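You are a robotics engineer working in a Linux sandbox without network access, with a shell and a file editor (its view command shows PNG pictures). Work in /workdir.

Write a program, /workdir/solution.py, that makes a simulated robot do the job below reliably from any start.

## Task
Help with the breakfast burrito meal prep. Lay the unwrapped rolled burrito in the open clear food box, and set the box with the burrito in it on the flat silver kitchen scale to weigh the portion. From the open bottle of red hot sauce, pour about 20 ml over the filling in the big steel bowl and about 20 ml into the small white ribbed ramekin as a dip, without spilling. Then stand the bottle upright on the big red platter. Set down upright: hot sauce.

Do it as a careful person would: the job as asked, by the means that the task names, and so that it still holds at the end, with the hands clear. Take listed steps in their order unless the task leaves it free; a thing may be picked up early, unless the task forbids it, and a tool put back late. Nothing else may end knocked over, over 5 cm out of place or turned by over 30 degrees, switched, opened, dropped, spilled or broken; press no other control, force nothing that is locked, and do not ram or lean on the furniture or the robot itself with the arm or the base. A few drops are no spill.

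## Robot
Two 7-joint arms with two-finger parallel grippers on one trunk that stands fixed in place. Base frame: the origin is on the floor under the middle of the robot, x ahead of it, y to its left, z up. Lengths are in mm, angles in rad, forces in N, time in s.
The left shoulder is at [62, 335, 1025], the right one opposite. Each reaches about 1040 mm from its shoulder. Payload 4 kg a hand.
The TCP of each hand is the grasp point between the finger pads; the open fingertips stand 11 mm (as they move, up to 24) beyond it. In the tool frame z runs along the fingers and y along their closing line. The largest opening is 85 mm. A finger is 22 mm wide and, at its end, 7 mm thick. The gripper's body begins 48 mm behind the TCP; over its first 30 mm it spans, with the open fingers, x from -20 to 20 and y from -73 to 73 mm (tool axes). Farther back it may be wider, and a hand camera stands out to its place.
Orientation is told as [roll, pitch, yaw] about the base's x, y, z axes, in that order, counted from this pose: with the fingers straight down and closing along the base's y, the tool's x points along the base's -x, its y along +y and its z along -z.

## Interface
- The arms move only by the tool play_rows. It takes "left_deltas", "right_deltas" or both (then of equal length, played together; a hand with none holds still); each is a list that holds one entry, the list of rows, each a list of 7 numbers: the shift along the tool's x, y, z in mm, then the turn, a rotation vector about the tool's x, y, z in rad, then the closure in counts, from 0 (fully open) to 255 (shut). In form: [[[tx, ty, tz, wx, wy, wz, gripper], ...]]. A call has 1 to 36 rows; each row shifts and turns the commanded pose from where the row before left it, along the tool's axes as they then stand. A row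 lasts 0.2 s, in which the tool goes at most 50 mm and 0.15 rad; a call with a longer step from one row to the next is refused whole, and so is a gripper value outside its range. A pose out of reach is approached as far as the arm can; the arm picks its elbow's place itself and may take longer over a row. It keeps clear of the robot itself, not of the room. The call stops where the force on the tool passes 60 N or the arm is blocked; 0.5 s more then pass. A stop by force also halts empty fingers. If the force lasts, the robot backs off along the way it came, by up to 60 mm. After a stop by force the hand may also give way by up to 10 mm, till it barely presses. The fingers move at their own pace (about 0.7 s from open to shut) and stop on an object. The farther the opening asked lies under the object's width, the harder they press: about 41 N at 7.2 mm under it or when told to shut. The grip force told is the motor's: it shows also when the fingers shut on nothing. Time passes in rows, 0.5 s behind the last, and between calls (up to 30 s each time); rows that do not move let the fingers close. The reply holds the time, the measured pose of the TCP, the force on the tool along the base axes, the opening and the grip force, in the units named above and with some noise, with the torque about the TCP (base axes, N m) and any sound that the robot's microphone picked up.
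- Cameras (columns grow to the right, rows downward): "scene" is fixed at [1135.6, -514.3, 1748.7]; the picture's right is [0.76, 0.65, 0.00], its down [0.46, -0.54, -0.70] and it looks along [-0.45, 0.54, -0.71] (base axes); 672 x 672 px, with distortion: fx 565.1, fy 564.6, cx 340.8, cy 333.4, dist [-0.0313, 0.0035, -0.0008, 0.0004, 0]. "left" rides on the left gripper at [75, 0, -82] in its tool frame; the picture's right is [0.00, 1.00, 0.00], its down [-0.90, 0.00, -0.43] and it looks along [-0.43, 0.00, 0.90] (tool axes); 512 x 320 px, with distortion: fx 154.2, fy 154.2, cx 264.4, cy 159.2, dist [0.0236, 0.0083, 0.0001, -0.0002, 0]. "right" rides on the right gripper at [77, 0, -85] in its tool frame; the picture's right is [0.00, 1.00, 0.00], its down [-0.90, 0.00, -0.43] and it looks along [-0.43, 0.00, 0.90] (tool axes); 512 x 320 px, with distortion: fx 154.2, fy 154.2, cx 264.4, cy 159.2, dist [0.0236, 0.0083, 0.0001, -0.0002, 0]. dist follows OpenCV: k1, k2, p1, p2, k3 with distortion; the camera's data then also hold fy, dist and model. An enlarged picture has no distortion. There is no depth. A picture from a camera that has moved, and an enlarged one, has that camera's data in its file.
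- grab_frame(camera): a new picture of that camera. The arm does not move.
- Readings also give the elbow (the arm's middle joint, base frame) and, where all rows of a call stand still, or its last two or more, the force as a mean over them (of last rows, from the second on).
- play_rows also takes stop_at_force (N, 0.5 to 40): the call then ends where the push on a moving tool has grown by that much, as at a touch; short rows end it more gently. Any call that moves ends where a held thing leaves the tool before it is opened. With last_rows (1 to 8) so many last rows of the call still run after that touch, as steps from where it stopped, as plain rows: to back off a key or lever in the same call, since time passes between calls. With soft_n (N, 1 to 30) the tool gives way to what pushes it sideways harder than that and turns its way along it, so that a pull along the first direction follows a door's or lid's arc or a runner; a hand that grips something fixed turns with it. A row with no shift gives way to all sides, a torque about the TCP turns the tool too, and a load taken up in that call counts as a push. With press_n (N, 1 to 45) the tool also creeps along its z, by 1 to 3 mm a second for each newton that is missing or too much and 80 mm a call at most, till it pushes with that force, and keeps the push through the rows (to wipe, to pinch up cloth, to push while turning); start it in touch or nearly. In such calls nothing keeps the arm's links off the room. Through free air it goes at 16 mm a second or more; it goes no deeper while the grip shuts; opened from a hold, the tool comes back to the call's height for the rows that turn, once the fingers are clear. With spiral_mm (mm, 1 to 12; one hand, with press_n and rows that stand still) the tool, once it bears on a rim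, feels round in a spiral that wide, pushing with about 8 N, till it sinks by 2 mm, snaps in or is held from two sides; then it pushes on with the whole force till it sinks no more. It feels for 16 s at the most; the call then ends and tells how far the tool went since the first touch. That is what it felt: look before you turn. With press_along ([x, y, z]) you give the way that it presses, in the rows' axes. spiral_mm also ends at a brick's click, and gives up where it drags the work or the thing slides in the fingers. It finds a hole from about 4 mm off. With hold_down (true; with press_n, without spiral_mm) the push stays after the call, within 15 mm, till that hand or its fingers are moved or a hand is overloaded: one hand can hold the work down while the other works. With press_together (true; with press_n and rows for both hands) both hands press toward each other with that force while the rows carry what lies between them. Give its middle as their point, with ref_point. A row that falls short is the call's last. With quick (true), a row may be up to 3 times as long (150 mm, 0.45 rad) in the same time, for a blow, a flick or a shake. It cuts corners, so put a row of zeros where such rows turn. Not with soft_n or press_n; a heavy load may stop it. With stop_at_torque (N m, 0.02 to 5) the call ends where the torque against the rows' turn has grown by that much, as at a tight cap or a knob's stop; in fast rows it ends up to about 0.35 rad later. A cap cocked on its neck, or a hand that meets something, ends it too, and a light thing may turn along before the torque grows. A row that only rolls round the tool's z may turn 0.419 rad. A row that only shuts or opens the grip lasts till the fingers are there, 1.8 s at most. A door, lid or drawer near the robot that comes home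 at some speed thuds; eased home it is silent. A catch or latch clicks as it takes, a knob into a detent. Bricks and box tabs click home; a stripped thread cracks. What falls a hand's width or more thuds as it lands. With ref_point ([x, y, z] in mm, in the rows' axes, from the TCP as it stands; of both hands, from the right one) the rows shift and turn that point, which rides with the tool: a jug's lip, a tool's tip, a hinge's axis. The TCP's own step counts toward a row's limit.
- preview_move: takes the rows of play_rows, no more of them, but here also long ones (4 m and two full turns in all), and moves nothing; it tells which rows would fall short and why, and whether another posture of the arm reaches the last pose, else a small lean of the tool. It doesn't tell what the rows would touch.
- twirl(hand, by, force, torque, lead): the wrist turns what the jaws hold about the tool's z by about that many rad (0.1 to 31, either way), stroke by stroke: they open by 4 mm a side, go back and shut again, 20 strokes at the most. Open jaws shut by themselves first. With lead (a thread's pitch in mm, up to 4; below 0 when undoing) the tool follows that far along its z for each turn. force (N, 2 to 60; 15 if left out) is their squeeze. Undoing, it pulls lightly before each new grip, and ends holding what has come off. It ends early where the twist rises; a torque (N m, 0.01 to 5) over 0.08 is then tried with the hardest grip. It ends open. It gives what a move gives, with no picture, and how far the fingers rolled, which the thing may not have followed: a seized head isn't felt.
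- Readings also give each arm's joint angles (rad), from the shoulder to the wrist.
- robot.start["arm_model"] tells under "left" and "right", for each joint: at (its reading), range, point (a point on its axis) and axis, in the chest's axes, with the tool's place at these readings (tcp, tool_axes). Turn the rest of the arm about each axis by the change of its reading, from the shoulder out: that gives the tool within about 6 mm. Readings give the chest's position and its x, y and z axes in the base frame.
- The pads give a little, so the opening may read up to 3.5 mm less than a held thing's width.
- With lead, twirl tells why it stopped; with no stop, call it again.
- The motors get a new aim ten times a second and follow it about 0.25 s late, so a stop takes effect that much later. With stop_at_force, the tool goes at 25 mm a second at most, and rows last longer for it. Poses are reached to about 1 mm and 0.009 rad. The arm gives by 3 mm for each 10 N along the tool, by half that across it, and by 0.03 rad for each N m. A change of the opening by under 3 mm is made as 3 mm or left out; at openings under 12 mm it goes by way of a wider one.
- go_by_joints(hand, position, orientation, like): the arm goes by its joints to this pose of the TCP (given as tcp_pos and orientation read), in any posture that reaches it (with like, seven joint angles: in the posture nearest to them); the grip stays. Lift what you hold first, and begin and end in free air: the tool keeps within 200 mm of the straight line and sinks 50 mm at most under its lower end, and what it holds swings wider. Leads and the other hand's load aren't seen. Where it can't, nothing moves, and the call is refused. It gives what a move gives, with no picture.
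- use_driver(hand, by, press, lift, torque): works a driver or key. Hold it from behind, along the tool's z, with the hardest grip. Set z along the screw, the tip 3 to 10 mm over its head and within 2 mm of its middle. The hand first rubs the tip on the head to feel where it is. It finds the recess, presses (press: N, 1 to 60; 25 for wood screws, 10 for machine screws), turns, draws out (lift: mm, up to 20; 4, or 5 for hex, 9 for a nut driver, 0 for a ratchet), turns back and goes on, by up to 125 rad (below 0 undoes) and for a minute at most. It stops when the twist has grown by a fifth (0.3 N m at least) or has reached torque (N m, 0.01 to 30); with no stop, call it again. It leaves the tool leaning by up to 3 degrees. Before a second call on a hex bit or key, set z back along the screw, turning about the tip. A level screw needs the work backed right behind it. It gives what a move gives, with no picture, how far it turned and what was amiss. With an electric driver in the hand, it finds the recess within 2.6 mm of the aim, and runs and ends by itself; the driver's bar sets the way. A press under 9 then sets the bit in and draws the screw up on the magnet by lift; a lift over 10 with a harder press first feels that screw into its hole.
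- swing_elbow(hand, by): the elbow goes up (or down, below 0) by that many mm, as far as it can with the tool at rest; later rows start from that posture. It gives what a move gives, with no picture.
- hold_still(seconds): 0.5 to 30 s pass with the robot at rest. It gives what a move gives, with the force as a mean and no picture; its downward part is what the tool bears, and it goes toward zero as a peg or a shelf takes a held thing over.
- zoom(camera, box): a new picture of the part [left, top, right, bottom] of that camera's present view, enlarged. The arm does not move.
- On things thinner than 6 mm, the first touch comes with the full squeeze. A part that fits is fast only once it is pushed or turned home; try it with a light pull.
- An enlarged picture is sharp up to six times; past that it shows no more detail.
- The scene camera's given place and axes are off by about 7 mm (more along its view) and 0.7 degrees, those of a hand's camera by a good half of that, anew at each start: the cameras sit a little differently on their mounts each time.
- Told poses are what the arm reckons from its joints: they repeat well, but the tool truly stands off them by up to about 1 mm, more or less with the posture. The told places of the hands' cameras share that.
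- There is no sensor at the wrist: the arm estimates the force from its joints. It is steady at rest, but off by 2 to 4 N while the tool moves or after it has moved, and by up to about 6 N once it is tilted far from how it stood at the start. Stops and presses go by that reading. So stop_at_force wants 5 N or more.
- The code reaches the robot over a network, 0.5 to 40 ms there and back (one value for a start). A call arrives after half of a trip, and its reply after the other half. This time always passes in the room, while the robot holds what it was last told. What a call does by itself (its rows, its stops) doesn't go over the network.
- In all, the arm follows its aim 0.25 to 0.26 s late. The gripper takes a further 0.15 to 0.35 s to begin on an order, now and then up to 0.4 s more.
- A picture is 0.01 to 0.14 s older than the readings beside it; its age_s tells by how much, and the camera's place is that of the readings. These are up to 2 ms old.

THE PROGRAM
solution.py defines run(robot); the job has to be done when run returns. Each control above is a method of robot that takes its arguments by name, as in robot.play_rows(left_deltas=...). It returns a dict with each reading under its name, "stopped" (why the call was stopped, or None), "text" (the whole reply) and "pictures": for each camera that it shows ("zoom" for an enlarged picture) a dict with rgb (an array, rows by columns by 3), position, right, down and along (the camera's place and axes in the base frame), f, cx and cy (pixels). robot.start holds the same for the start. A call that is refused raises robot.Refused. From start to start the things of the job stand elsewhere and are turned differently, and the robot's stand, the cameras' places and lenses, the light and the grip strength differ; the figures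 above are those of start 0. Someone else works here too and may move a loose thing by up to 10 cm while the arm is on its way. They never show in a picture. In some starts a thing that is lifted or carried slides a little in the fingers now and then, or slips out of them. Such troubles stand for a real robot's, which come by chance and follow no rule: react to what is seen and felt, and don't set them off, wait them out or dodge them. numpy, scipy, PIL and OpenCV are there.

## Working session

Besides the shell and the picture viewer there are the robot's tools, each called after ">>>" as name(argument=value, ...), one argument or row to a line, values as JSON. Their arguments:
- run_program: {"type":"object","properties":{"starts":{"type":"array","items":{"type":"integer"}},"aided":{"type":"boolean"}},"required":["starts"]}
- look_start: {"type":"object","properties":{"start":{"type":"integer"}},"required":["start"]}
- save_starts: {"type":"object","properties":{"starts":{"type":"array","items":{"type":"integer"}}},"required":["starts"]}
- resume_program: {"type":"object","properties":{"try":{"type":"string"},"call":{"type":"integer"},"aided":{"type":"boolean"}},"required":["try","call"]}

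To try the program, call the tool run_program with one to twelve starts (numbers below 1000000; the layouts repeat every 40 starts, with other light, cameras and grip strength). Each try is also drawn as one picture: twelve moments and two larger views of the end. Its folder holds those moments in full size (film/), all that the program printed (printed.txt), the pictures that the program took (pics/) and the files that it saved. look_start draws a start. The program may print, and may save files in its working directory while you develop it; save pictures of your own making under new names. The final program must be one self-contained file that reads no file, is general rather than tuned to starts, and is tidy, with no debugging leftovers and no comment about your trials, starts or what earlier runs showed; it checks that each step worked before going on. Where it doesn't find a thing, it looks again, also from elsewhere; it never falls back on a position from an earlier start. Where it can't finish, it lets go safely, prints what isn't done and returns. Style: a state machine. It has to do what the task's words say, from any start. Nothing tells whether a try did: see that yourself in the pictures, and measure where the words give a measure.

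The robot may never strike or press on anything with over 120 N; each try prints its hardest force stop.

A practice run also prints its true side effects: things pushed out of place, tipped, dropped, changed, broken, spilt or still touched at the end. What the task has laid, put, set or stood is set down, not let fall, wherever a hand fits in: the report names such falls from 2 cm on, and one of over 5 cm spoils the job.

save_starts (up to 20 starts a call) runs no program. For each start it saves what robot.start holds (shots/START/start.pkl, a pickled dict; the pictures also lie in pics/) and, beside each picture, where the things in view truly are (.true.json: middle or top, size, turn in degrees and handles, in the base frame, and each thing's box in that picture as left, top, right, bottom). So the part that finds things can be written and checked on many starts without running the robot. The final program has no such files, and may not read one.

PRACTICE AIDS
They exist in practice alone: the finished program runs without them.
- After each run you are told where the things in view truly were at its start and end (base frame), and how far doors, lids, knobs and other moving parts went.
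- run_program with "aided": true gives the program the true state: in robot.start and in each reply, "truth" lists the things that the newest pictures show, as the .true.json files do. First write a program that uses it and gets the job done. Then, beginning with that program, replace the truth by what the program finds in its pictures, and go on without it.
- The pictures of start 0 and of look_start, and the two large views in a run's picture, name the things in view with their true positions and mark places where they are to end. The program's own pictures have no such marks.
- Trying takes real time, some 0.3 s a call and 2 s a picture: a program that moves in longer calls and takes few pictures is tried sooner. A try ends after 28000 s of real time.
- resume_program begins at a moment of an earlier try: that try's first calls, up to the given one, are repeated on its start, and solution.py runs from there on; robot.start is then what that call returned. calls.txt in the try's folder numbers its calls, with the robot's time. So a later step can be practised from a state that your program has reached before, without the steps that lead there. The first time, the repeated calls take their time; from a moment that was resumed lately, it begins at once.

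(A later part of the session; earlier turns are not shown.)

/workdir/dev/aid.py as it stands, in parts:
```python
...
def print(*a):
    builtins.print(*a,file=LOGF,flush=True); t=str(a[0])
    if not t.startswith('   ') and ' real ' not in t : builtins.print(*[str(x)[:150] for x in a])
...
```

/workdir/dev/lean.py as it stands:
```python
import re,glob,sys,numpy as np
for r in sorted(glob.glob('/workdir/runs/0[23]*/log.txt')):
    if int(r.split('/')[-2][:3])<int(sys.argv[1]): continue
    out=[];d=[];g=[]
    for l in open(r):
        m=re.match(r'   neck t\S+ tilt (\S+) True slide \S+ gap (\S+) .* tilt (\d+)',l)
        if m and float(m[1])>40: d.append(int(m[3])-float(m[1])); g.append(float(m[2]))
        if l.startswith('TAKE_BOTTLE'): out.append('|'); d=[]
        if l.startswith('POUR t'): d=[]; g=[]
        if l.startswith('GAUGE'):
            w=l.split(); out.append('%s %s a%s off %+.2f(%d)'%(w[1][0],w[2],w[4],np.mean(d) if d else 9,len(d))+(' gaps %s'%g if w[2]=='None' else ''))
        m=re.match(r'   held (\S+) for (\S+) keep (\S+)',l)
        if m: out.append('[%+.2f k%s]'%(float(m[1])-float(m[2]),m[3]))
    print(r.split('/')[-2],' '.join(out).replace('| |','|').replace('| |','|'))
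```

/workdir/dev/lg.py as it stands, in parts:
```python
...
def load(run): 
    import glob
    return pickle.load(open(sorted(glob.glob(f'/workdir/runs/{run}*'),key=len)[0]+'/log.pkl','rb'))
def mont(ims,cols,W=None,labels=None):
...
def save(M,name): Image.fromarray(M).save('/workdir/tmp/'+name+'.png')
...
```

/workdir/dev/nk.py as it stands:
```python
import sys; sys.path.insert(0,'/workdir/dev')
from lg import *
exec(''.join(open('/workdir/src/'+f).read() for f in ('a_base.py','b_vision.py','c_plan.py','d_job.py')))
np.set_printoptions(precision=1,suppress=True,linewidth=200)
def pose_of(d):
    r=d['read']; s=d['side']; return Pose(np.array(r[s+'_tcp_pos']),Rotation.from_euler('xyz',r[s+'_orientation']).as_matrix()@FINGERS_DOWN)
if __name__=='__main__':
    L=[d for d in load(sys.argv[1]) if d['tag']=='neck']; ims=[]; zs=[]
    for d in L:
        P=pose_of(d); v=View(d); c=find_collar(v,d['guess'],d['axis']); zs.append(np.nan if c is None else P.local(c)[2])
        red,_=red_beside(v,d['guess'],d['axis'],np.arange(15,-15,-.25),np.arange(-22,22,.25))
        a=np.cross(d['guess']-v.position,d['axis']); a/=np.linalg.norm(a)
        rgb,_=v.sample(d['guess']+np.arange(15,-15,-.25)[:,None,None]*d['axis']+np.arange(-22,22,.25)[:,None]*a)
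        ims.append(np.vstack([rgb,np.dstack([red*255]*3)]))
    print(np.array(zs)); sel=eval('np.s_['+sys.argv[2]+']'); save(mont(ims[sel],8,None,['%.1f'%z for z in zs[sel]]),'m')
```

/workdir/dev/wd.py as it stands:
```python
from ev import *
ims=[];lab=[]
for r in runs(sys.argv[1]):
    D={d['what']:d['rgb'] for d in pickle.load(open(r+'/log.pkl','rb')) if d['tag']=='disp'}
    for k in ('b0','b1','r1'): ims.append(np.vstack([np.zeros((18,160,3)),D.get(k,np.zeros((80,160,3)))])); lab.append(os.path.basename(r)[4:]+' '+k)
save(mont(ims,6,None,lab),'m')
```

>>> run_program(
  starts=[0,6,11,13,16,18,19,27,31,32,36,37],
  aided=true,
)

```text
start 0: the program ran to its end; ended at 421 s after 242 calls; force stops 0; side effects: ramekin was pushed out of place; picture: runs/034_start0/film.png
truly, at the start (base frame, mm): rolled burrito middle [716.0, 72.0, 932.0]; food box top [925.0, 377.0, 914.0], turned -73.0 degrees; food box middle [925.0, 377.0, 940.0], turned -73.0 degrees; kitchen scale pan top [598.0, 310.0, 928.0], turned -90.0 degrees; hot sauce bottle middle [721.0, -271.0, 1001.0], turned -163.0 degrees; steel mixing bowl middle [954.0, -157.0, 963.0], turned 180.0 degrees; ramekin middle [878.0, 170.0, 933.0], turned -174.0 degrees; red platter top [614.0, -19.0, 914.0], turned 180.0 degrees; kitchen scale tare button middle [494.0, 255.0, 929.0], slid to -0.0 (shut 0.0, open 2.0); lid middle [550.0, -280.0, 919.0], turned 180.0 degrees; red platter middle [614.0, 1.0, 922.0], turned 180.0 degrees; kitchen scale middle [580.0, 310.0, 919.0], turned -90.0 degrees
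truly, at the end (base frame, mm): rolled burrito middle [716.0, 72.0, 932.0]; food box top [925.0, 377.0, 914.0], turned -73.0 degrees; food box middle [925.0, 377.0, 940.0], turned -73.0 degrees; kitchen scale pan top [598.0, 310.0, 928.0], turned -90.0 degrees; hot sauce bottle middle [605.0, 0.0, 1005.0], turned -163.0 degrees; steel mixing bowl middle [954.0, -157.0, 963.0], turned 180.0 degrees; ramekin middle [601.0, 318.0, 951.0], turned -165.0 degrees; red platter top [614.0, -19.0, 914.0], turned 180.0 degrees; kitchen scale tare button middle [494.0, 255.0, 929.0], slid to -0.0 (shut 0.0, open 2.0); kitchen scale middle [580.0, 310.0, 919.0], turned -90.0 degrees; red platter middle [614.0, 1.0, 922.0], turned 180.0 degrees
truly, parts that move: kitchen scale tare button slides from 0 (shut) to 2 (open) mm: -0 at the start, -0 to -0 on the way, -0 at the end; carton flap turns from 48 (shut) to -35 (open) degrees: 0 at the start, 0 to 0 on the way, 0 at the end
GAUGE bowl 67.2 aside 75 right az 12 z 1080
Poured about 18 ml into the bowl.
GAUGE ramekin None aside -75 right az 42 z 1010
GAUGE ramekin 48.7 aside 75 right az 37 z 1080
Poured about 20 ml into the ramekin.
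reached {'ramekin', 'bowl', 'stood', 'weighed', 'boxed'}

start 6: the program ran to its end; ended at 458 s after 267 calls; force stops 0; side effects: none; picture: runs/034_start6/film.png
truly, at the start (base frame, mm): rolled burrito middle [716.0, -78.0, 932.0]; food box top [796.0, 209.0, 914.0], turned 51.0 degrees; food box middle [796.0, 209.0, 940.0], turned 51.0 degrees; kitchen scale pan top [598.0, 160.0, 928.0], turned -90.0 degrees; hot sauce bottle middle [641.0, -462.0, 1001.0], turned 114.0 degrees; steel mixing bowl middle [954.0, -307.0, 963.0], turned 180.0 degrees; ramekin middle [1006.0, 102.0, 933.0], turned 135.0 degrees; red platter top [614.0, -169.0, 914.0], turned 180.0 degrees; kitchen scale tare button middle [494.0, 105.0, 929.0], slid to -0.0 (shut 0.0, open 2.0); kitchen scale middle [580.0, 160.0, 919.0], turned -90.0 degrees; red platter middle [614.0, -149.0, 922.0], turned 180.0 degrees
truly, at the end (base frame, mm): rolled burrito middle [716.0, -78.0, 932.0]; food box top [796.0, 209.0, 914.0], turned 51.0 degrees; food box middle [796.0, 209.0, 940.0], turned 51.0 degrees; kitchen scale pan top [598.0, 160.0, 928.0], turned -90.0 degrees; hot sauce bottle middle [608.0, -132.0, 1005.0], turned 155.0 degrees; steel mixing bowl middle [954.0, -307.0, 963.0], turned 180.0 degrees; ramekin middle [1005.0, 102.0, 933.0], turned 135.0 degrees; red platter top [614.0, -169.0, 914.0], turned 180.0 degrees; lid middle [1150.0, 250.0, 923.0], turned 180.0 degrees; flour tortilla middle [1085.0, -135.0, 936.0], its own corners [[1161.0, -108.0, 945.0], [1056.0, -55.0, 942.0], [1006.0, -163.0, 932.0], [1114.0, -215.0, 935.0]], 100% lying open; flour tortilla middle [1086.0, -139.0, 941.0], its own corners [[1138.0, -71.0, 948.0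], [1027.0, -80.0, 940.0], [1019.0, -190.0, 937.0], [1151.0, -190.0, 947.0]], 100% lying open; flour tortilla middle [1077.0, -137.0, 930.0], its own corners [[1016.0, -193.0, 927.0], [1134.0, -199.0, 932.0], [1138.0, -81.0, 936.0], [1018.0, -73.0, 930.0]], 100% lying open; flour tortilla middle [1080.0, -140.0, 937.0], its own corners [[1115.0, -217.0, 938.0], [1155.0, -106.0, 945.0], [1046.0, -64.0, 942.0], [1002.0, -175.0, 935.0]], 100% lying open; flour tortilla middle [1080.0, -135.0, 922.0], its own corners [[1159.0, -111.0, 931.0], [1054.0, -54.0, 930.0], [999.0, -149.0, 921.0], [1094.0, -218.0, 922.0]], 100% lying open; flour tortilla middle [1084.0, -139.0, 928.0], its own corners [[1125.0, -214.0, 929.0], [1162.0, -108.0, 937.0], [1044.0, -65.0, 931.0], [1013.0, -178.0, 925.0]], 100% lying open; flour tortilla middle [1083.0, -143.0, 932.0], its own corners [[1033.0, -209.0, 930.0], [1150.0, -194.0, 939.0], [1134.0, -76.0, 939.0], [1014.0, -92.0, 931.0]], 100% lying open
truly, parts that move: kitchen scale tare button slides from 0 (shut) to 2 (open) mm: -0 at the start, -0 to -0 on the way, -0 at the end; island right drawer slides from 0 (shut) to 360 (open) mm: 0 at the start, 0 to 0 on the way, 0 at the end
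GAUGE bowl 74.1 aside 75 right az 2 z 1080
Poured about 19 ml into the bowl.
TAKE_BOTTLE: the bottle has slid in the fingers
GAUGE ramekin 54.7 aside 75 left az -23 z 1010
Poured about 22 ml into the ramekin.
reached {'boxed', 'weighed', 'ramekin', 'bowl', 'stood'}
harness the left arm fell short of its aim
harness end the left arm fell short of its aim

start 11: the program ran to its end; ended at 402 s after 239 calls; force stops 0; side effects: ramekin was pushed out of place; picture: runs/034_start11/film.png
truly, at the start (base frame, mm): rolled burrito middle [716.0, 172.0, 932.0]; food box middle [841.0, 474.0, 940.0], turned -138.0 degrees; kitchen scale pan top [598.0, 410.0, 928.0], turned -90.0 degrees; hot sauce bottle middle [678.0, -207.0, 1001.0], turned -14.0 degrees; steel mixing bowl middle [954.0, -57.0, 963.0], turned 180.0 degrees; ramekin middle [946.0, 277.0, 933.0], turned -177.0 degrees; red platter top [614.0, 81.0, 914.0], turned 180.0 degrees; lid middle [550.0, -180.0, 919.0], turned 180.0 degrees; kitchen scale tare button middle [494.0, 355.0, 929.0], slid to -0.0 (shut 0.0, open 2.0); red platter middle [614.0, 101.0, 922.0], turned 180.0 degrees
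truly, at the end (base frame, mm): rolled burrito middle [716.0, 172.0, 932.0]; food box middle [841.0, 474.0, 940.0], turned -138.0 degrees; hot sauce bottle middle [612.0, 106.0, 1005.0], turned 27.0 degrees; steel mixing bowl middle [954.0, -57.0, 963.0], turned 180.0 degrees; ramekin middle [599.0, 415.0, 951.0], turned 177.0 degrees; red platter top [614.0, 81.0, 914.0], turned 180.0 degrees; kitchen scale tare button middle [494.0, 355.0, 929.0], slid to -0.0 (shut 0.0, open 2.0); kitchen scale middle [580.0, 410.0, 919.0], turned -90.0 degrees; red platter middle [614.0, 101.0, 922.0], turned 180.0 degrees
truly, parts that move: kitchen scale tare button slides from 0 (shut) to 2 (open) mm: -0 at the start, -0 to -0 on the way, -0 at the end
GAUGE bowl 76.6 aside -75 left az -10 z 1080
Poured about 20 ml into the bowl.
GAUGE ramekin None aside -75 left az -8 z 1010
GAUGE ramekin 52.6 aside 62 left az 2 z 1010
Poured about 20 ml into the ramekin.
reached {'ramekin', 'boxed', 'weighed', 'stood', 'bowl'}

start 13: the program ran to its end; ended at 385 s after 224 calls; force stops 0; side effects: ramekin was pushed out of place; picture: runs/034_start13/film.png
truly, at the start (base frame, mm): rolled burrito middle [716.0, 122.0, 932.0]; food box top [858.0, 391.0, 914.0], turned 28.0 degrees; food box middle [858.0, 391.0, 940.0], turned 28.0 degrees; kitchen scale pan top [598.0, 360.0, 928.0], turned -90.0 degrees; hot sauce bottle middle [638.0, -201.0, 1001.0], turned -39.0 degrees; steel mixing bowl middle [954.0, -107.0, 963.0], turned 180.0 degrees; ramekin middle [898.0, 194.0, 933.0], turned 86.0 degrees; red platter top [614.0, 31.0, 914.0], turned 180.0 degrees; kitchen scale tare button middle [494.0, 305.0, 929.0], slid to -0.0 (shut 0.0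, open 2.0); lid middle [550.0, -230.0, 919.0], turned 180.0 degrees; red platter middle [614.0, 51.0, 922.0], turned 180.0 degrees; kitchen scale middle [580.0, 360.0, 919.0], turned -90.0 degrees
truly, at the end (base frame, mm): rolled burrito middle [716.0, 122.0, 932.0]; food box top [858.0, 391.0, 914.0], turned 28.0 degrees; food box middle [858.0, 391.0, 940.0], turned 28.0 degrees; hot sauce bottle middle [608.0, 54.0, 1005.0], turned 2.0 degrees; steel mixing bowl middle [954.0, -107.0, 963.0], turned 180.0 degrees; ramekin middle [604.0, 359.0, 951.0], turned 88.0 degrees; red platter top [614.0, 31.0, 914.0], turned 180.0 degrees; kitchen scale tare button middle [494.0, 305.0, 929.0], slid to -0.0 (shut 0.0, open 2.0); kitchen scale middle [580.0, 360.0, 919.0], turned -90.0 degrees; red platter middle [614.0, 51.0, 922.0], turned 180.0 degrees
truly, parts that move: kitchen scale tare button slides from 0 (shut) to 2 (open) mm: -0 at the start, -0 to -0 on the way, -0 at the end
GAUGE bowl 77.5 aside -75 left az -17 z 1080
Poured about 18 ml into the bowl.
GAUGE ramekin 57.6 aside 75 left az -19 z 1010
Poured about 21 ml into the ramekin.
reached {'weighed', 'boxed', 'stood', 'ramekin', 'bowl'}

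start 16: the program ran to its end; ended at 511 s after 294 calls; force stops 0; side effects: ramekin was pushed out of place; picture: runs/034_start16/film.png
truly, at the start (base frame, mm): rolled burrito middle [766.0, 72.0, 932.0]; food box top [953.0, 327.0, 914.0], turned 133.0 degrees; food box middle [953.0, 327.0, 940.0], turned 133.0 degrees; kitchen scale pan top [648.0, 310.0, 928.0], turned -90.0 degrees; hot sauce bottle middle [730.0, -259.0, 1001.0], turned 37.0 degrees; steel mixing bowl middle [1004.0, -157.0, 963.0], turned 180.0 degrees; ramekin middle [927.0, 138.0, 933.0], turned 25.0 degrees; red platter top [664.0, -19.0, 914.0], turned 180.0 degrees; kitchen scale tare button middle [544.0, 255.0, 929.0], slid to -0.0 (shut 0.0, open 2.0); lid middle [600.0, -280.0, 919.0], turned 180.0 degrees
truly, at the end (base frame, mm): rolled burrito middle [766.0, 72.0, 932.0]; food box top [953.0, 327.0, 914.0], turned 133.0 degrees; food box middle [953.0, 327.0, 940.0], turned 133.0 degrees; kitchen scale pan top [648.0, 310.0, 928.0], turned -90.0 degrees; hot sauce bottle middle [660.0, 6.0, 1005.0], turned 46.0 degrees; steel mixing bowl middle [1004.0, -157.0, 963.0], turned 180.0 degrees; ramekin middle [649.0, 314.0, 951.0], turned 25.0 degrees; red platter top [664.0, -19.0, 914.0], turned 180.0 degrees; kitchen scale tare button middle [544.0, 255.0, 929.0], slid to -0.0 (shut 0.0, open 2.0); kitchen scale middle [630.0, 310.0, 919.0], turned -90.0 degrees; red platter middle [664.0, 1.0, 922.0], turned 180.0 degrees
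truly, parts that move: kitchen scale tare button slides from 0 (shut) to 2 (open) mm: -0 at the start, -0 to -0 on the way, -0 at the end; island right drawer slides from 0 (shut) to 360 (open) mm: 0 at the start, 0 to 0 on the way, 0 at the end
GAUGE bowl 65.8 aside -75 left az -31 z 1080
POUR: the bottle has slid in the fingers
Poured about 20 ml into the bowl.
GAUGE ramekin None aside -75 left az -18 z 1030
GAUGE ramekin 39.9 aside 62 left az -8 z 1010
Poured about 21 ml into the ramekin.
reached {'bowl', 'weighed', 'stood', 'ramekin', 'boxed'}
harness the left arm stopped: stopped in row 7 (left hand): the held thing left the tool; the commanded pose is now the measured one

start 18: the program ran to its end; ended at 500 s after 287 calls; force stops 0; side effects: ramekin was pushed out of place; picture: runs/034_start18/film.png
truly, at the start (base frame, mm): rolled burrito middle [716.0, 72.0, 932.0]; food box top [933.0, 349.0, 914.0], turned -177.0 degrees; food box middle [933.0, 349.0, 940.0], turned -177.0 degrees; kitchen scale pan top [598.0, 310.0, 928.0], turned -90.0 degrees; hot sauce bottle middle [666.0, -262.0, 1001.0], turned 162.0 degrees; steel mixing bowl middle [954.0, -157.0, 963.0], turned 180.0 degrees; ramekin middle [963.0, 203.0, 933.0], turned -24.0 degrees; red platter top [614.0, -19.0, 914.0], turned 180.0 degrees; kitchen scale tare button middle [494.0, 255.0, 929.0], slid to -0.0 (shut 0.0, open 2.0); lid middle [550.0, -280.0, 919.0], turned 180.0 degrees; red platter middle [614.0, 1.0, 922.0], turned 180.0 degrees; kitchen scale middle [580.0, 310.0, 919.0], turned -90.0 degrees
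truly, at the end (base frame, mm): rolled burrito middle [716.0, 72.0, 932.0]; food box top [933.0, 355.0, 914.0], turned -177.0 degrees; food box middle [933.0, 355.0, 940.0], turned -177.0 degrees; kitchen scale pan top [598.0, 310.0, 928.0], turned -90.0 degrees; hot sauce bottle middle [614.0, 1.0, 1005.0], turned 165.0 degrees; steel mixing bowl middle [954.0, -157.0, 963.0], turned 180.0 degrees; ramekin middle [610.0, 312.0, 951.0], turned -19.0 degrees; red platter top [614.0, -19.0, 914.0], turned 180.0 degrees; kitchen scale tare button middle [494.0, 255.0, 929.0], slid to -0.0 (shut 0.0, open 2.0); kitchen scale middle [580.0, 310.0, 919.0], turned -90.0 degrees; red platter middle [614.0, 1.0, 922.0], turned 180.0 degrees
truly, parts that move: kitchen scale tare button slides from 0 (shut) to 2 (open) mm: -0 at the start, -0 to -0 on the way, -0 at the end
harness the bottle has slid in the fingers
TAKE_BOTTLE: the bottle has slid in the fingers
GAUGE bowl 79.6 aside -75 left az -31 z 1080
Poured about 21 ml into the bowl.
GAUGE ramekin 57.2 aside 75 left az -3 z 1010
Poured about 19 ml into the ramekin.
reached {'ramekin', 'weighed', 'stood', 'bowl', 'boxed'}
harness the bottle has slid in the fingers

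start 19: the program ran to its end; ended at 393 s after 236 calls; force stops 0; side effects: ramekin was pushed out of place; picture: runs/034_start19/film.png
truly, at the start (base frame, mm): rolled burrito middle [716.0, 122.0, 932.0]; food box top [925.0, 436.0, 914.0], turned 89.0 degrees; food box middle [925.0, 436.0, 940.0], turned 89.0 degrees; kitchen scale pan top [598.0, 360.0, 928.0], turned -90.0 degrees; hot sauce bottle middle [693.0, -265.0, 1001.0], turned -3.0 degrees; steel mixing bowl middle [954.0, -107.0, 963.0], turned 180.0 degrees; ramekin middle [953.0, 260.0, 933.0], turned -13.0 degrees; red platter top [614.0, 31.0, 914.0], turned 180.0 degrees; kitchen scale tare button middle [494.0, 305.0, 929.0], slid to -0.0 (shut 0.0, open 2.0); lid middle [550.0, -230.0, 919.0], turned 180.0 degrees; red platter middle [614.0, 51.0, 922.0], turned 180.0 degrees; kitchen scale middle [580.0, 360.0, 919.0], turned -90.0 degrees
truly, at the end (base frame, mm): rolled burrito middle [716.0, 122.0, 932.0]; food box top [925.0, 444.0, 914.0], turned 89.0 degrees; food box middle [925.0, 444.0, 940.0], turned 89.0 degrees; kitchen scale pan top [598.0, 360.0, 928.0], turned -90.0 degrees; hot sauce bottle middle [614.0, 56.0, 1005.0], turned 27.0 degrees; steel mixing bowl middle [954.0, -107.0, 963.0], turned 180.0 degrees; ramekin middle [607.0, 365.0, 951.0], turned -4.0 degrees; red platter top [614.0, 31.0, 914.0], turned 180.0 degrees; kitchen scale tare button middle [494.0, 305.0, 929.0], slid to -0.0 (shut 0.0, open 2.0); kitchen scale middle [580.0, 360.0, 919.0], turned -90.0 degrees; red platter middle [614.0, 51.0, 922.0], turned 180.0 degrees
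truly, parts that move: kitchen scale tare button slides from 0 (shut) to 2 (open) mm: -0 at the start, -0 to -0 on the way, -0 at the end
GAUGE bowl 62.0 aside -75 left az -17 z 1080
Poured about 23 ml into the bowl.
GAUGE ramekin 43.0 aside 75 left az 1 z 1010
Poured about 20 ml into the ramekin.
reached {'bowl', 'stood', 'ramekin', 'weighed', 'boxed'}

start 27: the program ran to its end; ended at 427 s after 252 calls; force stops 0; side effects: ramekin was pushed out of place; picture: runs/034_start27/film.png
truly, at the start (base frame, mm): rolled burrito middle [716.0, 172.0, 932.0]; food box top [794.0, 571.0, 914.0], turned 111.0 degrees; food box middle [794.0, 571.0, 940.0], turned 111.0 degrees; kitchen scale pan top [598.0, 410.0, 928.0], turned -90.0 degrees; hot sauce bottle middle [498.0, -142.0, 1001.0], turned 3.0 degrees; steel mixing bowl middle [954.0, -57.0, 963.0], turned 180.0 degrees; ramekin middle [932.0, 281.0, 933.0], turned 108.0 degrees; red platter top [614.0, 81.0, 914.0], turned 180.0 degrees; kitchen scale tare button middle [494.0, 355.0, 929.0], slid to -0.0 (shut 0.0, open 2.0); lid middle [550.0, -180.0, 919.0], turned 180.0 degrees; kitchen scale middle [580.0, 410.0, 919.0], turned -90.0 degrees; red platter middle [614.0, 101.0, 922.0], turned 180.0 degrees
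truly, at the end (base frame, mm): rolled burrito middle [716.0, 172.0, 932.0]; food box top [794.0, 571.0, 914.0], turned 111.0 degrees; food box middle [794.0, 571.0, 940.0], turned 111.0 degrees; kitchen scale pan top [598.0, 410.0, 928.0], turned -90.0 degrees; hot sauce bottle middle [612.0, 101.0, 1005.0], turned 42.0 degrees; steel mixing bowl middle [954.0, -57.0, 963.0], turned 180.0 degrees; ramekin middle [602.0, 410.0, 951.0], turned 111.0 degrees; red platter top [614.0, 81.0, 914.0], turned 180.0 degrees; kitchen scale tare button middle [494.0, 355.0, 929.0], slid to -0.0 (shut 0.0, open 2.0); kitchen scale middle [580.0, 410.0, 919.0], turned -90.0 degrees; red platter middle [614.0, 101.0, 922.0], turned 180.0 degrees
truly, parts that move: kitchen scale tare button slides from 0 (shut) to 2 (open) mm: -0 at the start, -0 to -0 on the way, -0 at the end
GAUGE bowl 66.6 aside -75 left az -10 z 1080
Poured about 20 ml into the bowl.
GAUGE ramekin None aside -75 left az -8 z 1010
GAUGE ramekin 52.1 aside 75 left az -13 z 1010
Poured about 19 ml into the ramekin.
reached {'weighed', 'boxed', 'ramekin', 'bowl', 'stood'}
harness the bottle has slid in the fingers

start 31: the program ran to its end; ended at 404 s after 236 calls; force stops 0; side effects: ramekin was pushed out of place; picture: runs/034_start31/film.png
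truly, at the start (base frame, mm): rolled burrito middle [716.0, 122.0, 932.0]; food box top [881.0, 394.0, 914.0], turned 36.0 degrees; food box middle [881.0, 394.0, 940.0], turned 36.0 degrees; kitchen scale pan top [598.0, 360.0, 928.0], turned -90.0 degrees; hot sauce bottle middle [613.0, -195.0, 1001.0], turned 103.0 degrees; steel mixing bowl middle [954.0, -107.0, 963.0], turned 180.0 degrees; ramekin middle [992.0, 232.0, 933.0], turned 140.0 degrees; red platter top [614.0, 31.0, 914.0], turned 180.0 degrees; kitchen scale tare button middle [494.0, 305.0, 929.0], slid to -0.0 (shut 0.0, open 2.0); lid middle [550.0, -230.0, 919.0], turned 180.0 degrees; red platter middle [614.0, 51.0, 922.0], turned 180.0 degrees; kitchen scale middle [580.0, 360.0, 919.0], turned -90.0 degrees
truly, at the end (base frame, mm): rolled burrito middle [716.0, 122.0, 932.0]; food box top [880.0, 396.0, 914.0], turned 34.0 degrees; food box middle [880.0, 396.0, 940.0], turned 34.0 degrees; kitchen scale pan top [598.0, 360.0, 928.0], turned -90.0 degrees; hot sauce bottle middle [611.0, 58.0, 1005.0], turned 124.0 degrees; steel mixing bowl middle [954.0, -107.0, 963.0], turned 180.0 degrees; ramekin middle [605.0, 361.0, 951.0], turned 148.0 degrees; red platter top [614.0, 31.0, 914.0], turned 180.0 degrees; kitchen scale tare button middle [494.0, 305.0, 929.0], slid to -0.0 (shut 0.0, open 2.0); kitchen scale middle [580.0, 360.0, 919.0], turned -90.0 degrees; red platter middle [614.0, 51.0, 922.0], turned 180.0 degrees
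truly, parts that move: kitchen scale tare button slides from 0 (shut) to 2 (open) mm: -0 at the start, -0 to -0 on the way, -0 at the end; island right drawer slides from 0 (shut) to 360 (open) mm: 0 at the start, 0 to 0 on the way, 0 at the end
GAUGE bowl 60.9 aside -75 left az -16 z 1080
Poured about 21 ml into the bowl.
GAUGE ramekin None aside -75 left az -26 z 1030
GAUGE ramekin 41.5 aside -75 left az 4 z 1050
Poured about 21 ml into the ramekin.
reached {'stood', 'ramekin', 'boxed', 'bowl', 'weighed'}

start 32: the program ran to its end; ended at 427 s after 248 calls; force stops 0; side effects: none; picture: runs/034_start32/film.png
truly, at the start (base frame, mm): rolled burrito middle [716.0, 22.0, 932.0]; food box top [822.0, 364.0, 914.0], turned 164.0 degrees; food box middle [822.0, 364.0, 940.0], turned 164.0 degrees; kitchen scale pan top [598.0, 260.0, 928.0], turned -90.0 degrees; hot sauce bottle middle [609.0, -370.0, 1001.0], turned 84.0 degrees; steel mixing bowl middle [954.0, -207.0, 963.0], turned 180.0 degrees; ramekin middle [993.0, 150.0, 933.0], turned 167.0 degrees; red platter top [614.0, -69.0, 914.0], turned 180.0 degrees; kitchen scale tare button middle [494.0, 205.0, 929.0], slid to -0.0 (shut 0.0, open 2.0); kitchen scale middle [580.0, 260.0, 919.0], turned -90.0 degrees; lid middle [550.0, -330.0, 919.0], turned 180.0 degrees; red platter middle [614.0, -49.0, 922.0], turned 180.0 degrees
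truly, at the end (base frame, mm): rolled burrito middle [716.0, 22.0, 932.0]; food box top [822.0, 364.0, 914.0], turned 164.0 degrees; food box middle [822.0, 364.0, 940.0], turned 164.0 degrees; kitchen scale pan top [598.0, 260.0, 928.0], turned -90.0 degrees; hot sauce bottle middle [601.0, -39.0, 1005.0], turned 99.0 degrees; steel mixing bowl middle [954.0, -207.0, 963.0], turned 180.0 degrees; ramekin middle [1007.0, 172.0, 933.0], turned 173.0 degrees; red platter top [614.0, -69.0, 914.0], turned 180.0 degrees; kitchen scale tare button middle [494.0, 205.0, 929.0], slid to -0.0 (shut 0.0, open 2.0); kitchen scale middle [580.0, 260.0, 919.0], turned -90.0 degrees; red platter middle [614.0, -49.0, 922.0], turned 180.0 degrees
truly, parts that move: kitchen scale tare button slides from 0 (shut) to 2 (open) mm: -0 at the start, -0 to -0 on the way, -0 at the end; island right drawer slides from 0 (shut) to 360 (open) mm: 0 at the start, 0 to 0 on the way, 0 at the end
GAUGE bowl 69.1 aside -75 left az -35 z 1080
Poured about 20 ml into the bowl.
GAUGE ramekin None aside -75 left az -1 z 1010
GAUGE ramekin 50.4 aside 75 left az -21 z 1010
Poured about 20 ml into the ramekin.
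reached {'weighed', 'stood', 'ramekin', 'bowl', 'boxed'}
harness the left arm fell short of its aim
harness the left arm fell short of its aim
harness the left arm fell short of its aim

start 36: the program ran to its end; ended at 471 s after 274 calls; force stops 0; side effects: ramekin was pushed out of place; picture: runs/034_start36/film.png
truly, at the start (base frame, mm): rolled burrito middle [716.0, 22.0, 932.0]; food box top [946.0, 384.0, 914.0], turned 140.0 degrees; food box middle [946.0, 384.0, 940.0], turned 140.0 degrees; kitchen scale pan top [598.0, 260.0, 928.0], turned -90.0 degrees; hot sauce bottle middle [708.0, -360.0, 1001.0], turned 138.0 degrees; steel mixing bowl middle [954.0, -207.0, 963.0], turned 180.0 degrees; ramekin middle [980.0, 196.0, 933.0], turned 121.0 degrees; red platter top [614.0, -69.0, 914.0], turned 180.0 degrees; kitchen scale tare button middle [494.0, 205.0, 929.0], slid to -0.0 (shut 0.0, open 2.0); kitchen scale middle [580.0, 260.0, 919.0], turned -90.0 degrees; red platter middle [614.0, -49.0, 922.0], turned 180.0 degrees; lid middle [550.0, -330.0, 919.0], turned 180.0 degrees
truly, at the end (base frame, mm): rolled burrito middle [716.0, 22.0, 932.0]; food box top [946.0, 384.0, 914.0], turned 140.0 degrees; food box middle [946.0, 384.0, 940.0], turned 140.0 degrees; kitchen scale pan top [598.0, 260.0, 928.0], turned -90.0 degrees; hot sauce bottle middle [615.0, -50.0, 1005.0], turned 140.0 degrees; steel mixing bowl middle [954.0, -207.0, 963.0], turned 180.0 degrees; ramekin middle [619.0, 259.0, 951.0], turned 138.0 degrees; red platter top [614.0, -69.0, 914.0], turned 180.0 degrees; kitchen scale tare button middle [494.0, 205.0, 929.0], slid to -0.0 (shut 0.0, open 2.0); kitchen scale middle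 [580.0, 260.0, 919.0], turned -90.0 degrees; red platter middle [614.0, -49.0, 922.0], turned 180.0 degrees
truly, parts that move: kitchen scale tare button slides from 0 (shut) to 2 (open) mm: -0 at the start, -0 to -0 on the way, -0 at the end
GAUGE bowl 74.2 aside -75 left az -35 z 1080
Poured about 20 ml into the bowl.
GAUGE ramekin None aside 75 left az -3 z 1010
POUR: the bottle has slid in the fingers
GAUGE ramekin 55.3 aside -75 left az 2 z 1050
Poured about 20 ml into the ramekin.
reached {'bowl', 'ramekin', 'weighed', 'boxed', 'stood'}

start 37: the program ran to its end; ended at 431 s after 250 calls; force stops 0; side effects: ramekin was pushed out of place; picture: runs/034_start37/film.png
truly, at the start (base frame, mm): rolled burrito middle [716.0, 122.0, 932.0]; food box top [967.0, 267.0, 914.0], turned 176.0 degrees; food box middle [967.0, 267.0, 940.0], turned 176.0 degrees; kitchen scale pan top [598.0, 360.0, 928.0], turned -90.0 degrees; hot sauce bottle middle [713.0, -225.0, 1001.0], turned -94.0 degrees; steel mixing bowl middle [954.0, -107.0, 963.0], turned 180.0 degrees; ramekin middle [880.0, 150.0, 933.0], turned 180.0 degrees; red platter top [614.0, 31.0, 914.0], turned 180.0 degrees; kitchen scale tare button middle [494.0, 305.0, 929.0], slid to -0.0 (shut 0.0, open 2.0); lid middle [550.0, -230.0, 919.0], turned 180.0 degrees; red platter middle [614.0, 51.0, 922.0], turned 180.0 degrees; kitchen scale middle [580.0, 360.0, 919.0], turned -90.0 degrees
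truly, at the end (base frame, mm): rolled burrito middle [716.0, 122.0, 932.0]; food box top [967.0, 267.0, 914.0], turned 176.0 degrees; food box middle [967.0, 267.0, 940.0], turned 176.0 degrees; hot sauce bottle middle [613.0, 53.0, 1005.0], turned -70.0 degrees; steel mixing bowl middle [954.0, -107.0, 963.0], turned 180.0 degrees; ramekin middle [603.0, 358.0, 951.0], turned -179.0 degrees; red platter top [614.0, 31.0, 914.0], turned 180.0 degrees; kitchen scale tare button middle [494.0, 305.0, 929.0], slid to -0.0 (shut 0.0, open 2.0); kitchen scale middle [580.0, 360.0, 919.0], turned -90.0 degrees; red platter middle [614.0, 51.0, 922.0], turned 180.0 degrees
truly, parts that move: kitchen scale tare button slides from 0 (shut) to 2 (open) mm: -0 at the start, -0 to -0 on the way, -0 at the end; carton flap turns from 48 (shut) to -35 (open) degrees: 0 at the start, 0 to 0 on the way, 0 at the end
GAUGE bowl 60.0 aside 75 right az 15 z 1080
Poured about 20 ml into the bowl.
GAUGE ramekin 36.4 aside -75 right az 10 z 1010
Poured about 19 ml into the ramekin.
reached {'weighed', 'ramekin', 'boxed', 'stood', 'bowl'}
harness the bottle has slid in the fingers
```

```bash
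cd /workdir/dev; python wd.py 034; python lean.py 34; for s in 18 19 31; do grep -n "^POUR t\|^STAND\|^TAKE_B\|sight.*box" ../runs/034_start$s/log.txt | cut -c1-70 | head -3; done
```

```text
034_start0 | b 67.2 a75 off +0.93(12) [-0.20 k47.2] r None a-75 off +0.17(7) gaps [58.5, 42.2, 42.0, 38.2, 35.8, 32.5, 24.2] r 48.7 a75 off +1.22(7) [+0.01 k28.7] |
034_start11 | b 76.6 a-75 off +0.23(13) [+0.02 k56.6] r None a-75 off -0.01(2) gaps [40.8, 25.8] r 52.6 a62 off +0.06(10) [+0.02 k33.9] |
034_start13 | b 77.5 a-75 off -0.07(13) [-0.19 k57.5] r 57.6 a75 off -0.30(8) [+0.12 k38.1] |
034_start16 | b 65.8 a-75 off -0.44(12) [-0.06 k45.8] | [+0.01 k45.8] r None a-75 off -0.54(2) gaps [51.2, 21.8] r 39.9 a62 off -1.03(10) [+0.30 k21.4] |
034_start18 | | b 79.6 a-75 off -0.05(13) [+0.16 k59.6] r 57.2 a75 off +0.13(8) [-0.18 k37.5] |
034_start19 | b 62.0 a-75 off -0.16(17) [+0.39 k42.0] r 43.0 a75 off +0.12(7) [-0.05 k21.7] |
034_start27 | b 66.6 a-75 off +0.10(13) [-0.03 k46.6] r None a-75 off -1.28(2) gaps [51.5, 17.5] r 52.1 a75 off -0.54(10) [-0.08 k30.6] |
034_start31 | b 60.9 a-75 off +0.11(13) [+0.08 k40.9] r None a-75 off +0.46(2) gaps [39.8, 26.8] r 41.5 a-75 off +0.19(8) [+0.22 k21.1] |
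034_start32 | b 69.1 a-75 off -0.17(13) [+0.01 k49.1] r None a-75 off -0.18(2) gaps [17.2, 10.0] r 50.4 a75 off +0.13(8) [-0.01 k30.0] |
034_start36 | b 74.2 a-75 off -0.11(15) [-0.05 k54.2] r None a75 off -0.09(8) gaps [47.2, 42.0, 34.5, 34.5, 34.5, 33.0, 31.2, 21.8] | r 55.3 a-75 off -0.02(8) [-0.08 k35.1] |
034_start37 | b 60.0 a75 off +0.08(14) [+0.02 k40.0] r 36.4 a-75 off -0.51(8) [-0.19 k17.6] |
034_start6 | b 74.1 a75 off +0.13(14) [-0.16 k54.1] | r 54.7 a75 off +0.10(8) [+0.40 k34.9] |
14:TAKE_BOTTLE t66.1 real 540 left [0.31, 0.65, -0.96, 1.17, 0.84, 0.9
21:TAKE_BOTTLE t95.2 real 607 left [0.77, 0.7, -0.0, 1.73, -0.0, -0.59
31:TAKE_BOTTLE t148.5 real 726 left [0.05, -0.3, 0.02, 2.06, -0.01, 0.
14:TAKE_BOTTLE t66.2 real 541 left [0.33, 0.71, -0.99, 1.06, 0.89, 0.9
23:TAKE_BOTTLE t115.4 real 662 left [-0.04, -0.31, 0.02, 2.07, 0.0, 0.
31:POUR t155.7 real 784 left [-0.44, 0.48, 0.15, 2.26, -1.99, 1.18, 2.
14:TAKE_BOTTLE t66.1 real 550 left [0.13, 0.43, -0.95, 1.47, 0.68, 0.7
23:TAKE_BOTTLE t115.3 real 685 left [-0.04, -0.3, 0.01, 2.06, 0.0, 0.6
31:POUR t154.8 real 793 left [-0.57, 0.48, -0.03, 2.26, -2.0, 1.11, 2.
```

View /workdir/tmp/m.png

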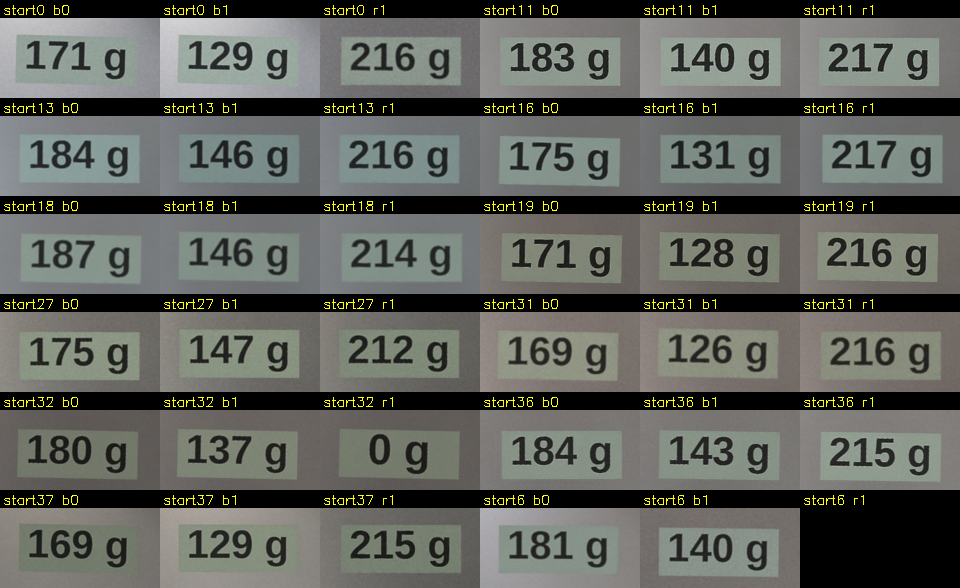

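```bash
cd /workdir; awk '/^POUR t/{p=1} /^STAND_B/{p=0} p' runs/034_start27/log.txt | grep -v "joints" | cut -c1-130; grep -n "195\|empty" dev/*.py | head -5
```

```text
POUR t152.4 real 775 left [-0.66, 0.49, -0.04, 2.25, -2.0, 1.1, 2.77]
   neck t160.2 tilt 44.83 True slide -1.0 gap 55.5 w 44.0 true [ 81.3   0.4 -23.3] tilt 45
   sight t160.2 bowl True score 0.57 err [2. 4. 0.] -20.0
   neck t163.5 tilt 71.61 True slide -1.2 gap 52.0 w 44.0 true [ 82.    0.1 -24.2] tilt 72
   neck t164.6 tilt 75.52 True slide -0.8 gap 47.8 w 44.0 true [ 81.7   0.4 -24.3] tilt 76
   neck t165.7 tilt 79.36 True slide -1.0 gap 43.5 w 44.0 true [ 82.1   0.5 -23.9] tilt 79
   neck t166.9 tilt 82.09 True slide -1.5 gap 41.8 w 44.0 true [ 81.8   0.8 -24.2] tilt 82
   neck t167.6 tilt 83.87 True slide -1.0 gap 39.2 w 44.0 true [ 82.    0.4 -23.6] tilt 84
   neck t168.3 tilt 85.17 True slide -1.5 gap 34.8 w 44.0 true [ 82.   -0.1 -23.8] tilt 85
   neck t169.1 tilt 85.93 True slide -1.0 gap 34.5 w 44.0 true [ 81.6   0.2 -23.6] tilt 86
   neck t169.8 tilt 86.81 True slide -1.0 gap 33.0 w 44.0 true [ 81.9   0.8 -23.9] tilt 87
   neck t170.8 tilt 87.16 True slide -1.5 gap 29.2 w 44.0 true [ 81.8   0.5 -24.2] tilt 87
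   neck t171.5 tilt 87.68 True slide -1.2 gap 27.2 w 44.0 true [ 81.7   0.3 -24.3] tilt 88
   neck t172.2 tilt 88.10 True slide -1.2 gap 22.0 w 44.0 true [ 81.4   0.3 -24.3] tilt 88
   neck t173.0 tilt 88.57 True slide -1.2 gap 12.0 w 44.0 true [ 82.1   0.1 -23.7] tilt 89
GAUGE bowl 66.6 aside -75 left az -10 z 1080
   neck t176.1 tilt 44.86 True slide -0.8 gap 10.0 w 44.0 true [ 81.8  -0.1 -24.1] tilt 45
   sight t176.1 bowl True score 0.57 err [2. 4. 0.] -20.0
   creep -3.86>-4.06 -0.70>-1.12 -0.48>-0.98 -0.28>-0.62 -0.08>-0.65 0.12>-0.03 end -0.03
   held 91.98 for 92.01 keep 46.6 [-31.1  68.2 170. ]
   neck t200.5 tilt 87.86 True slide -4.5 gap 36.0 w 44.0 true [ 80.7   0.5 -23.6] tilt 87
Poured about 20 ml into the bowl.
POUR t206.0 real 1523 left [0.15, 0.77, -0.24, 1.18, -1.0, -0.22, 1.11]
   neck t211.8 tilt 44.72 True slide 0.8 gap 51.5 w 44.0 true [ 81.5  -0.3 -23.7] tilt 44
   sight t211.8 ramekin True score 0.90 err [-2.  2.  0.] 0.0
   neck t216.0 tilt 86.84 True slide -0.8 gap 17.5 w 44.0 true [ 81.8   0.2 -24. ] tilt 85
GAUGE ramekin None aside -75 left az -8 z 1010
POUR t221.4 real 1648 left [-0.62, 1.0, -0.93, 1.31, -0.33, -0.22, 1.07]
   neck t226.2 tilt 45.06 True slide 1.5 gap 32.5 w 44.0 true [ 81.6  -0.1 -22.2] tilt 45
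   sight t226.2 ramekin True score 0.90 err [-2. -2.  0.] 0.0
   neck t230.3 tilt 86.50 True slide 1.0 gap 32.2 w 44.0 true [ 80.6   0.6 -22.5] tilt 86
   neck t231.1 tilt 87.17 True slide 1.0 gap 32.2 w 44.0 true [ 81.4   0.2 -22. ] tilt 87
   neck t231.8 tilt 87.85 True slide 0.8 gap 31.5 w 44.0 true [ 81.4   0.9 -22.2] tilt 87
   neck t232.6 tilt 88.14 True slide 0.8 gap 31.2 w 44.0 true [ 81.3  -0.1 -22. ] tilt 88
   neck t233.3 tilt 88.84 True slide 0.8 gap 31.0 w 44.0 true [ 81.    1.  -22.2] tilt 88
   neck t234.0 tilt 88.84 True slide 0.8 gap 31.0 w 44.0 true [ 81.    0.5 -22. ] tilt 88
   neck t234.8 tilt 89.50 True slide 0.8 gap 30.5 w 44.0 true [ 81.3   0.1 -22. ] tilt 89
   neck t235.5 tilt 89.88 True slide 0.5 gap 29.8 w 44.0 true [ 80.9   0.6 -22.8] tilt 89
   neck t236.2 tilt 90.60 True slide 0.5 gap 19.5 w 44.0 true [ 80.9   0.3 -22.8] tilt 90
GAUGE ramekin 52.1 aside 75 left az -13 z 1010
   neck t239.6 tilt 45.06 True slide 1.8 gap 19.5 w 44.0 true [ 81.1   0.3 -22.3] tilt 45
   sight t239.6 ramekin True score 0.89 err [-2. -2.  0.] 0.0
   creep -3.59>-3.59 -0.90>-0.96 -0.70>-0.45 -0.50>-0.45 -0.30>-0.45 -0.10>-0.08 end -0.08
   held 94.26 for 94.34 keep 30.6 [  0.   0. 100.]
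   puddle True
Poured about 19 ml into the ramekin.
dev/bt2.py:4:    if (d['start'],round(d['read']['time'])) not in ((1,24),(1,180),(6,195),(6,207),(12,20),(0,234)) or d['tag']=='neck' or d['rgb'].shape[0]>400: continue
dev/fitp.py:13:    D.append((r,t[0],t[1],h[0],h[1],b0,b1+r1-195 if r1 else np.nan,b1,same))
```

```bash
cd /workdir/dev; python - <<'E'
from ev import *
L=pickle.load(open('/workdir/runs/034_start27/log.pkl','rb'))
N=[d for d in L if d['tag']=='neck']
for d in N:
    if abs(d['read']['time']-200.5)<.2 or abs(d['read']['time']-152.4)<.2: print(d['truth']['hot sauce bottle'])
S=[d for d in L if d['tag'] in('neck','held') and 171<d['read']['time']<231]
save(mont([d['rgb'] for d in S],5,360,['%s t%.0f'%(d['tag'],d['read']['time']) for d in S]),'m')
E
```

```text
{'name': 'hot sauce bottle', 'centre': [596.0, 409.0, 1039.0], 'size': [46.0, 46.0, 183.0], 'yaw': 27.0, 'tilt': 0, 'foot_top_z': [947.0, 1131.0]}
{'name': 'hot sauce bottle', 'centre': [914.0, 114.0, 1083.0], 'size': [46.0, 46.0, 183.0], 'yaw': 3.0, 'tilt': 87, 'foot_top_z': [1046.0, 1120.0]}
```

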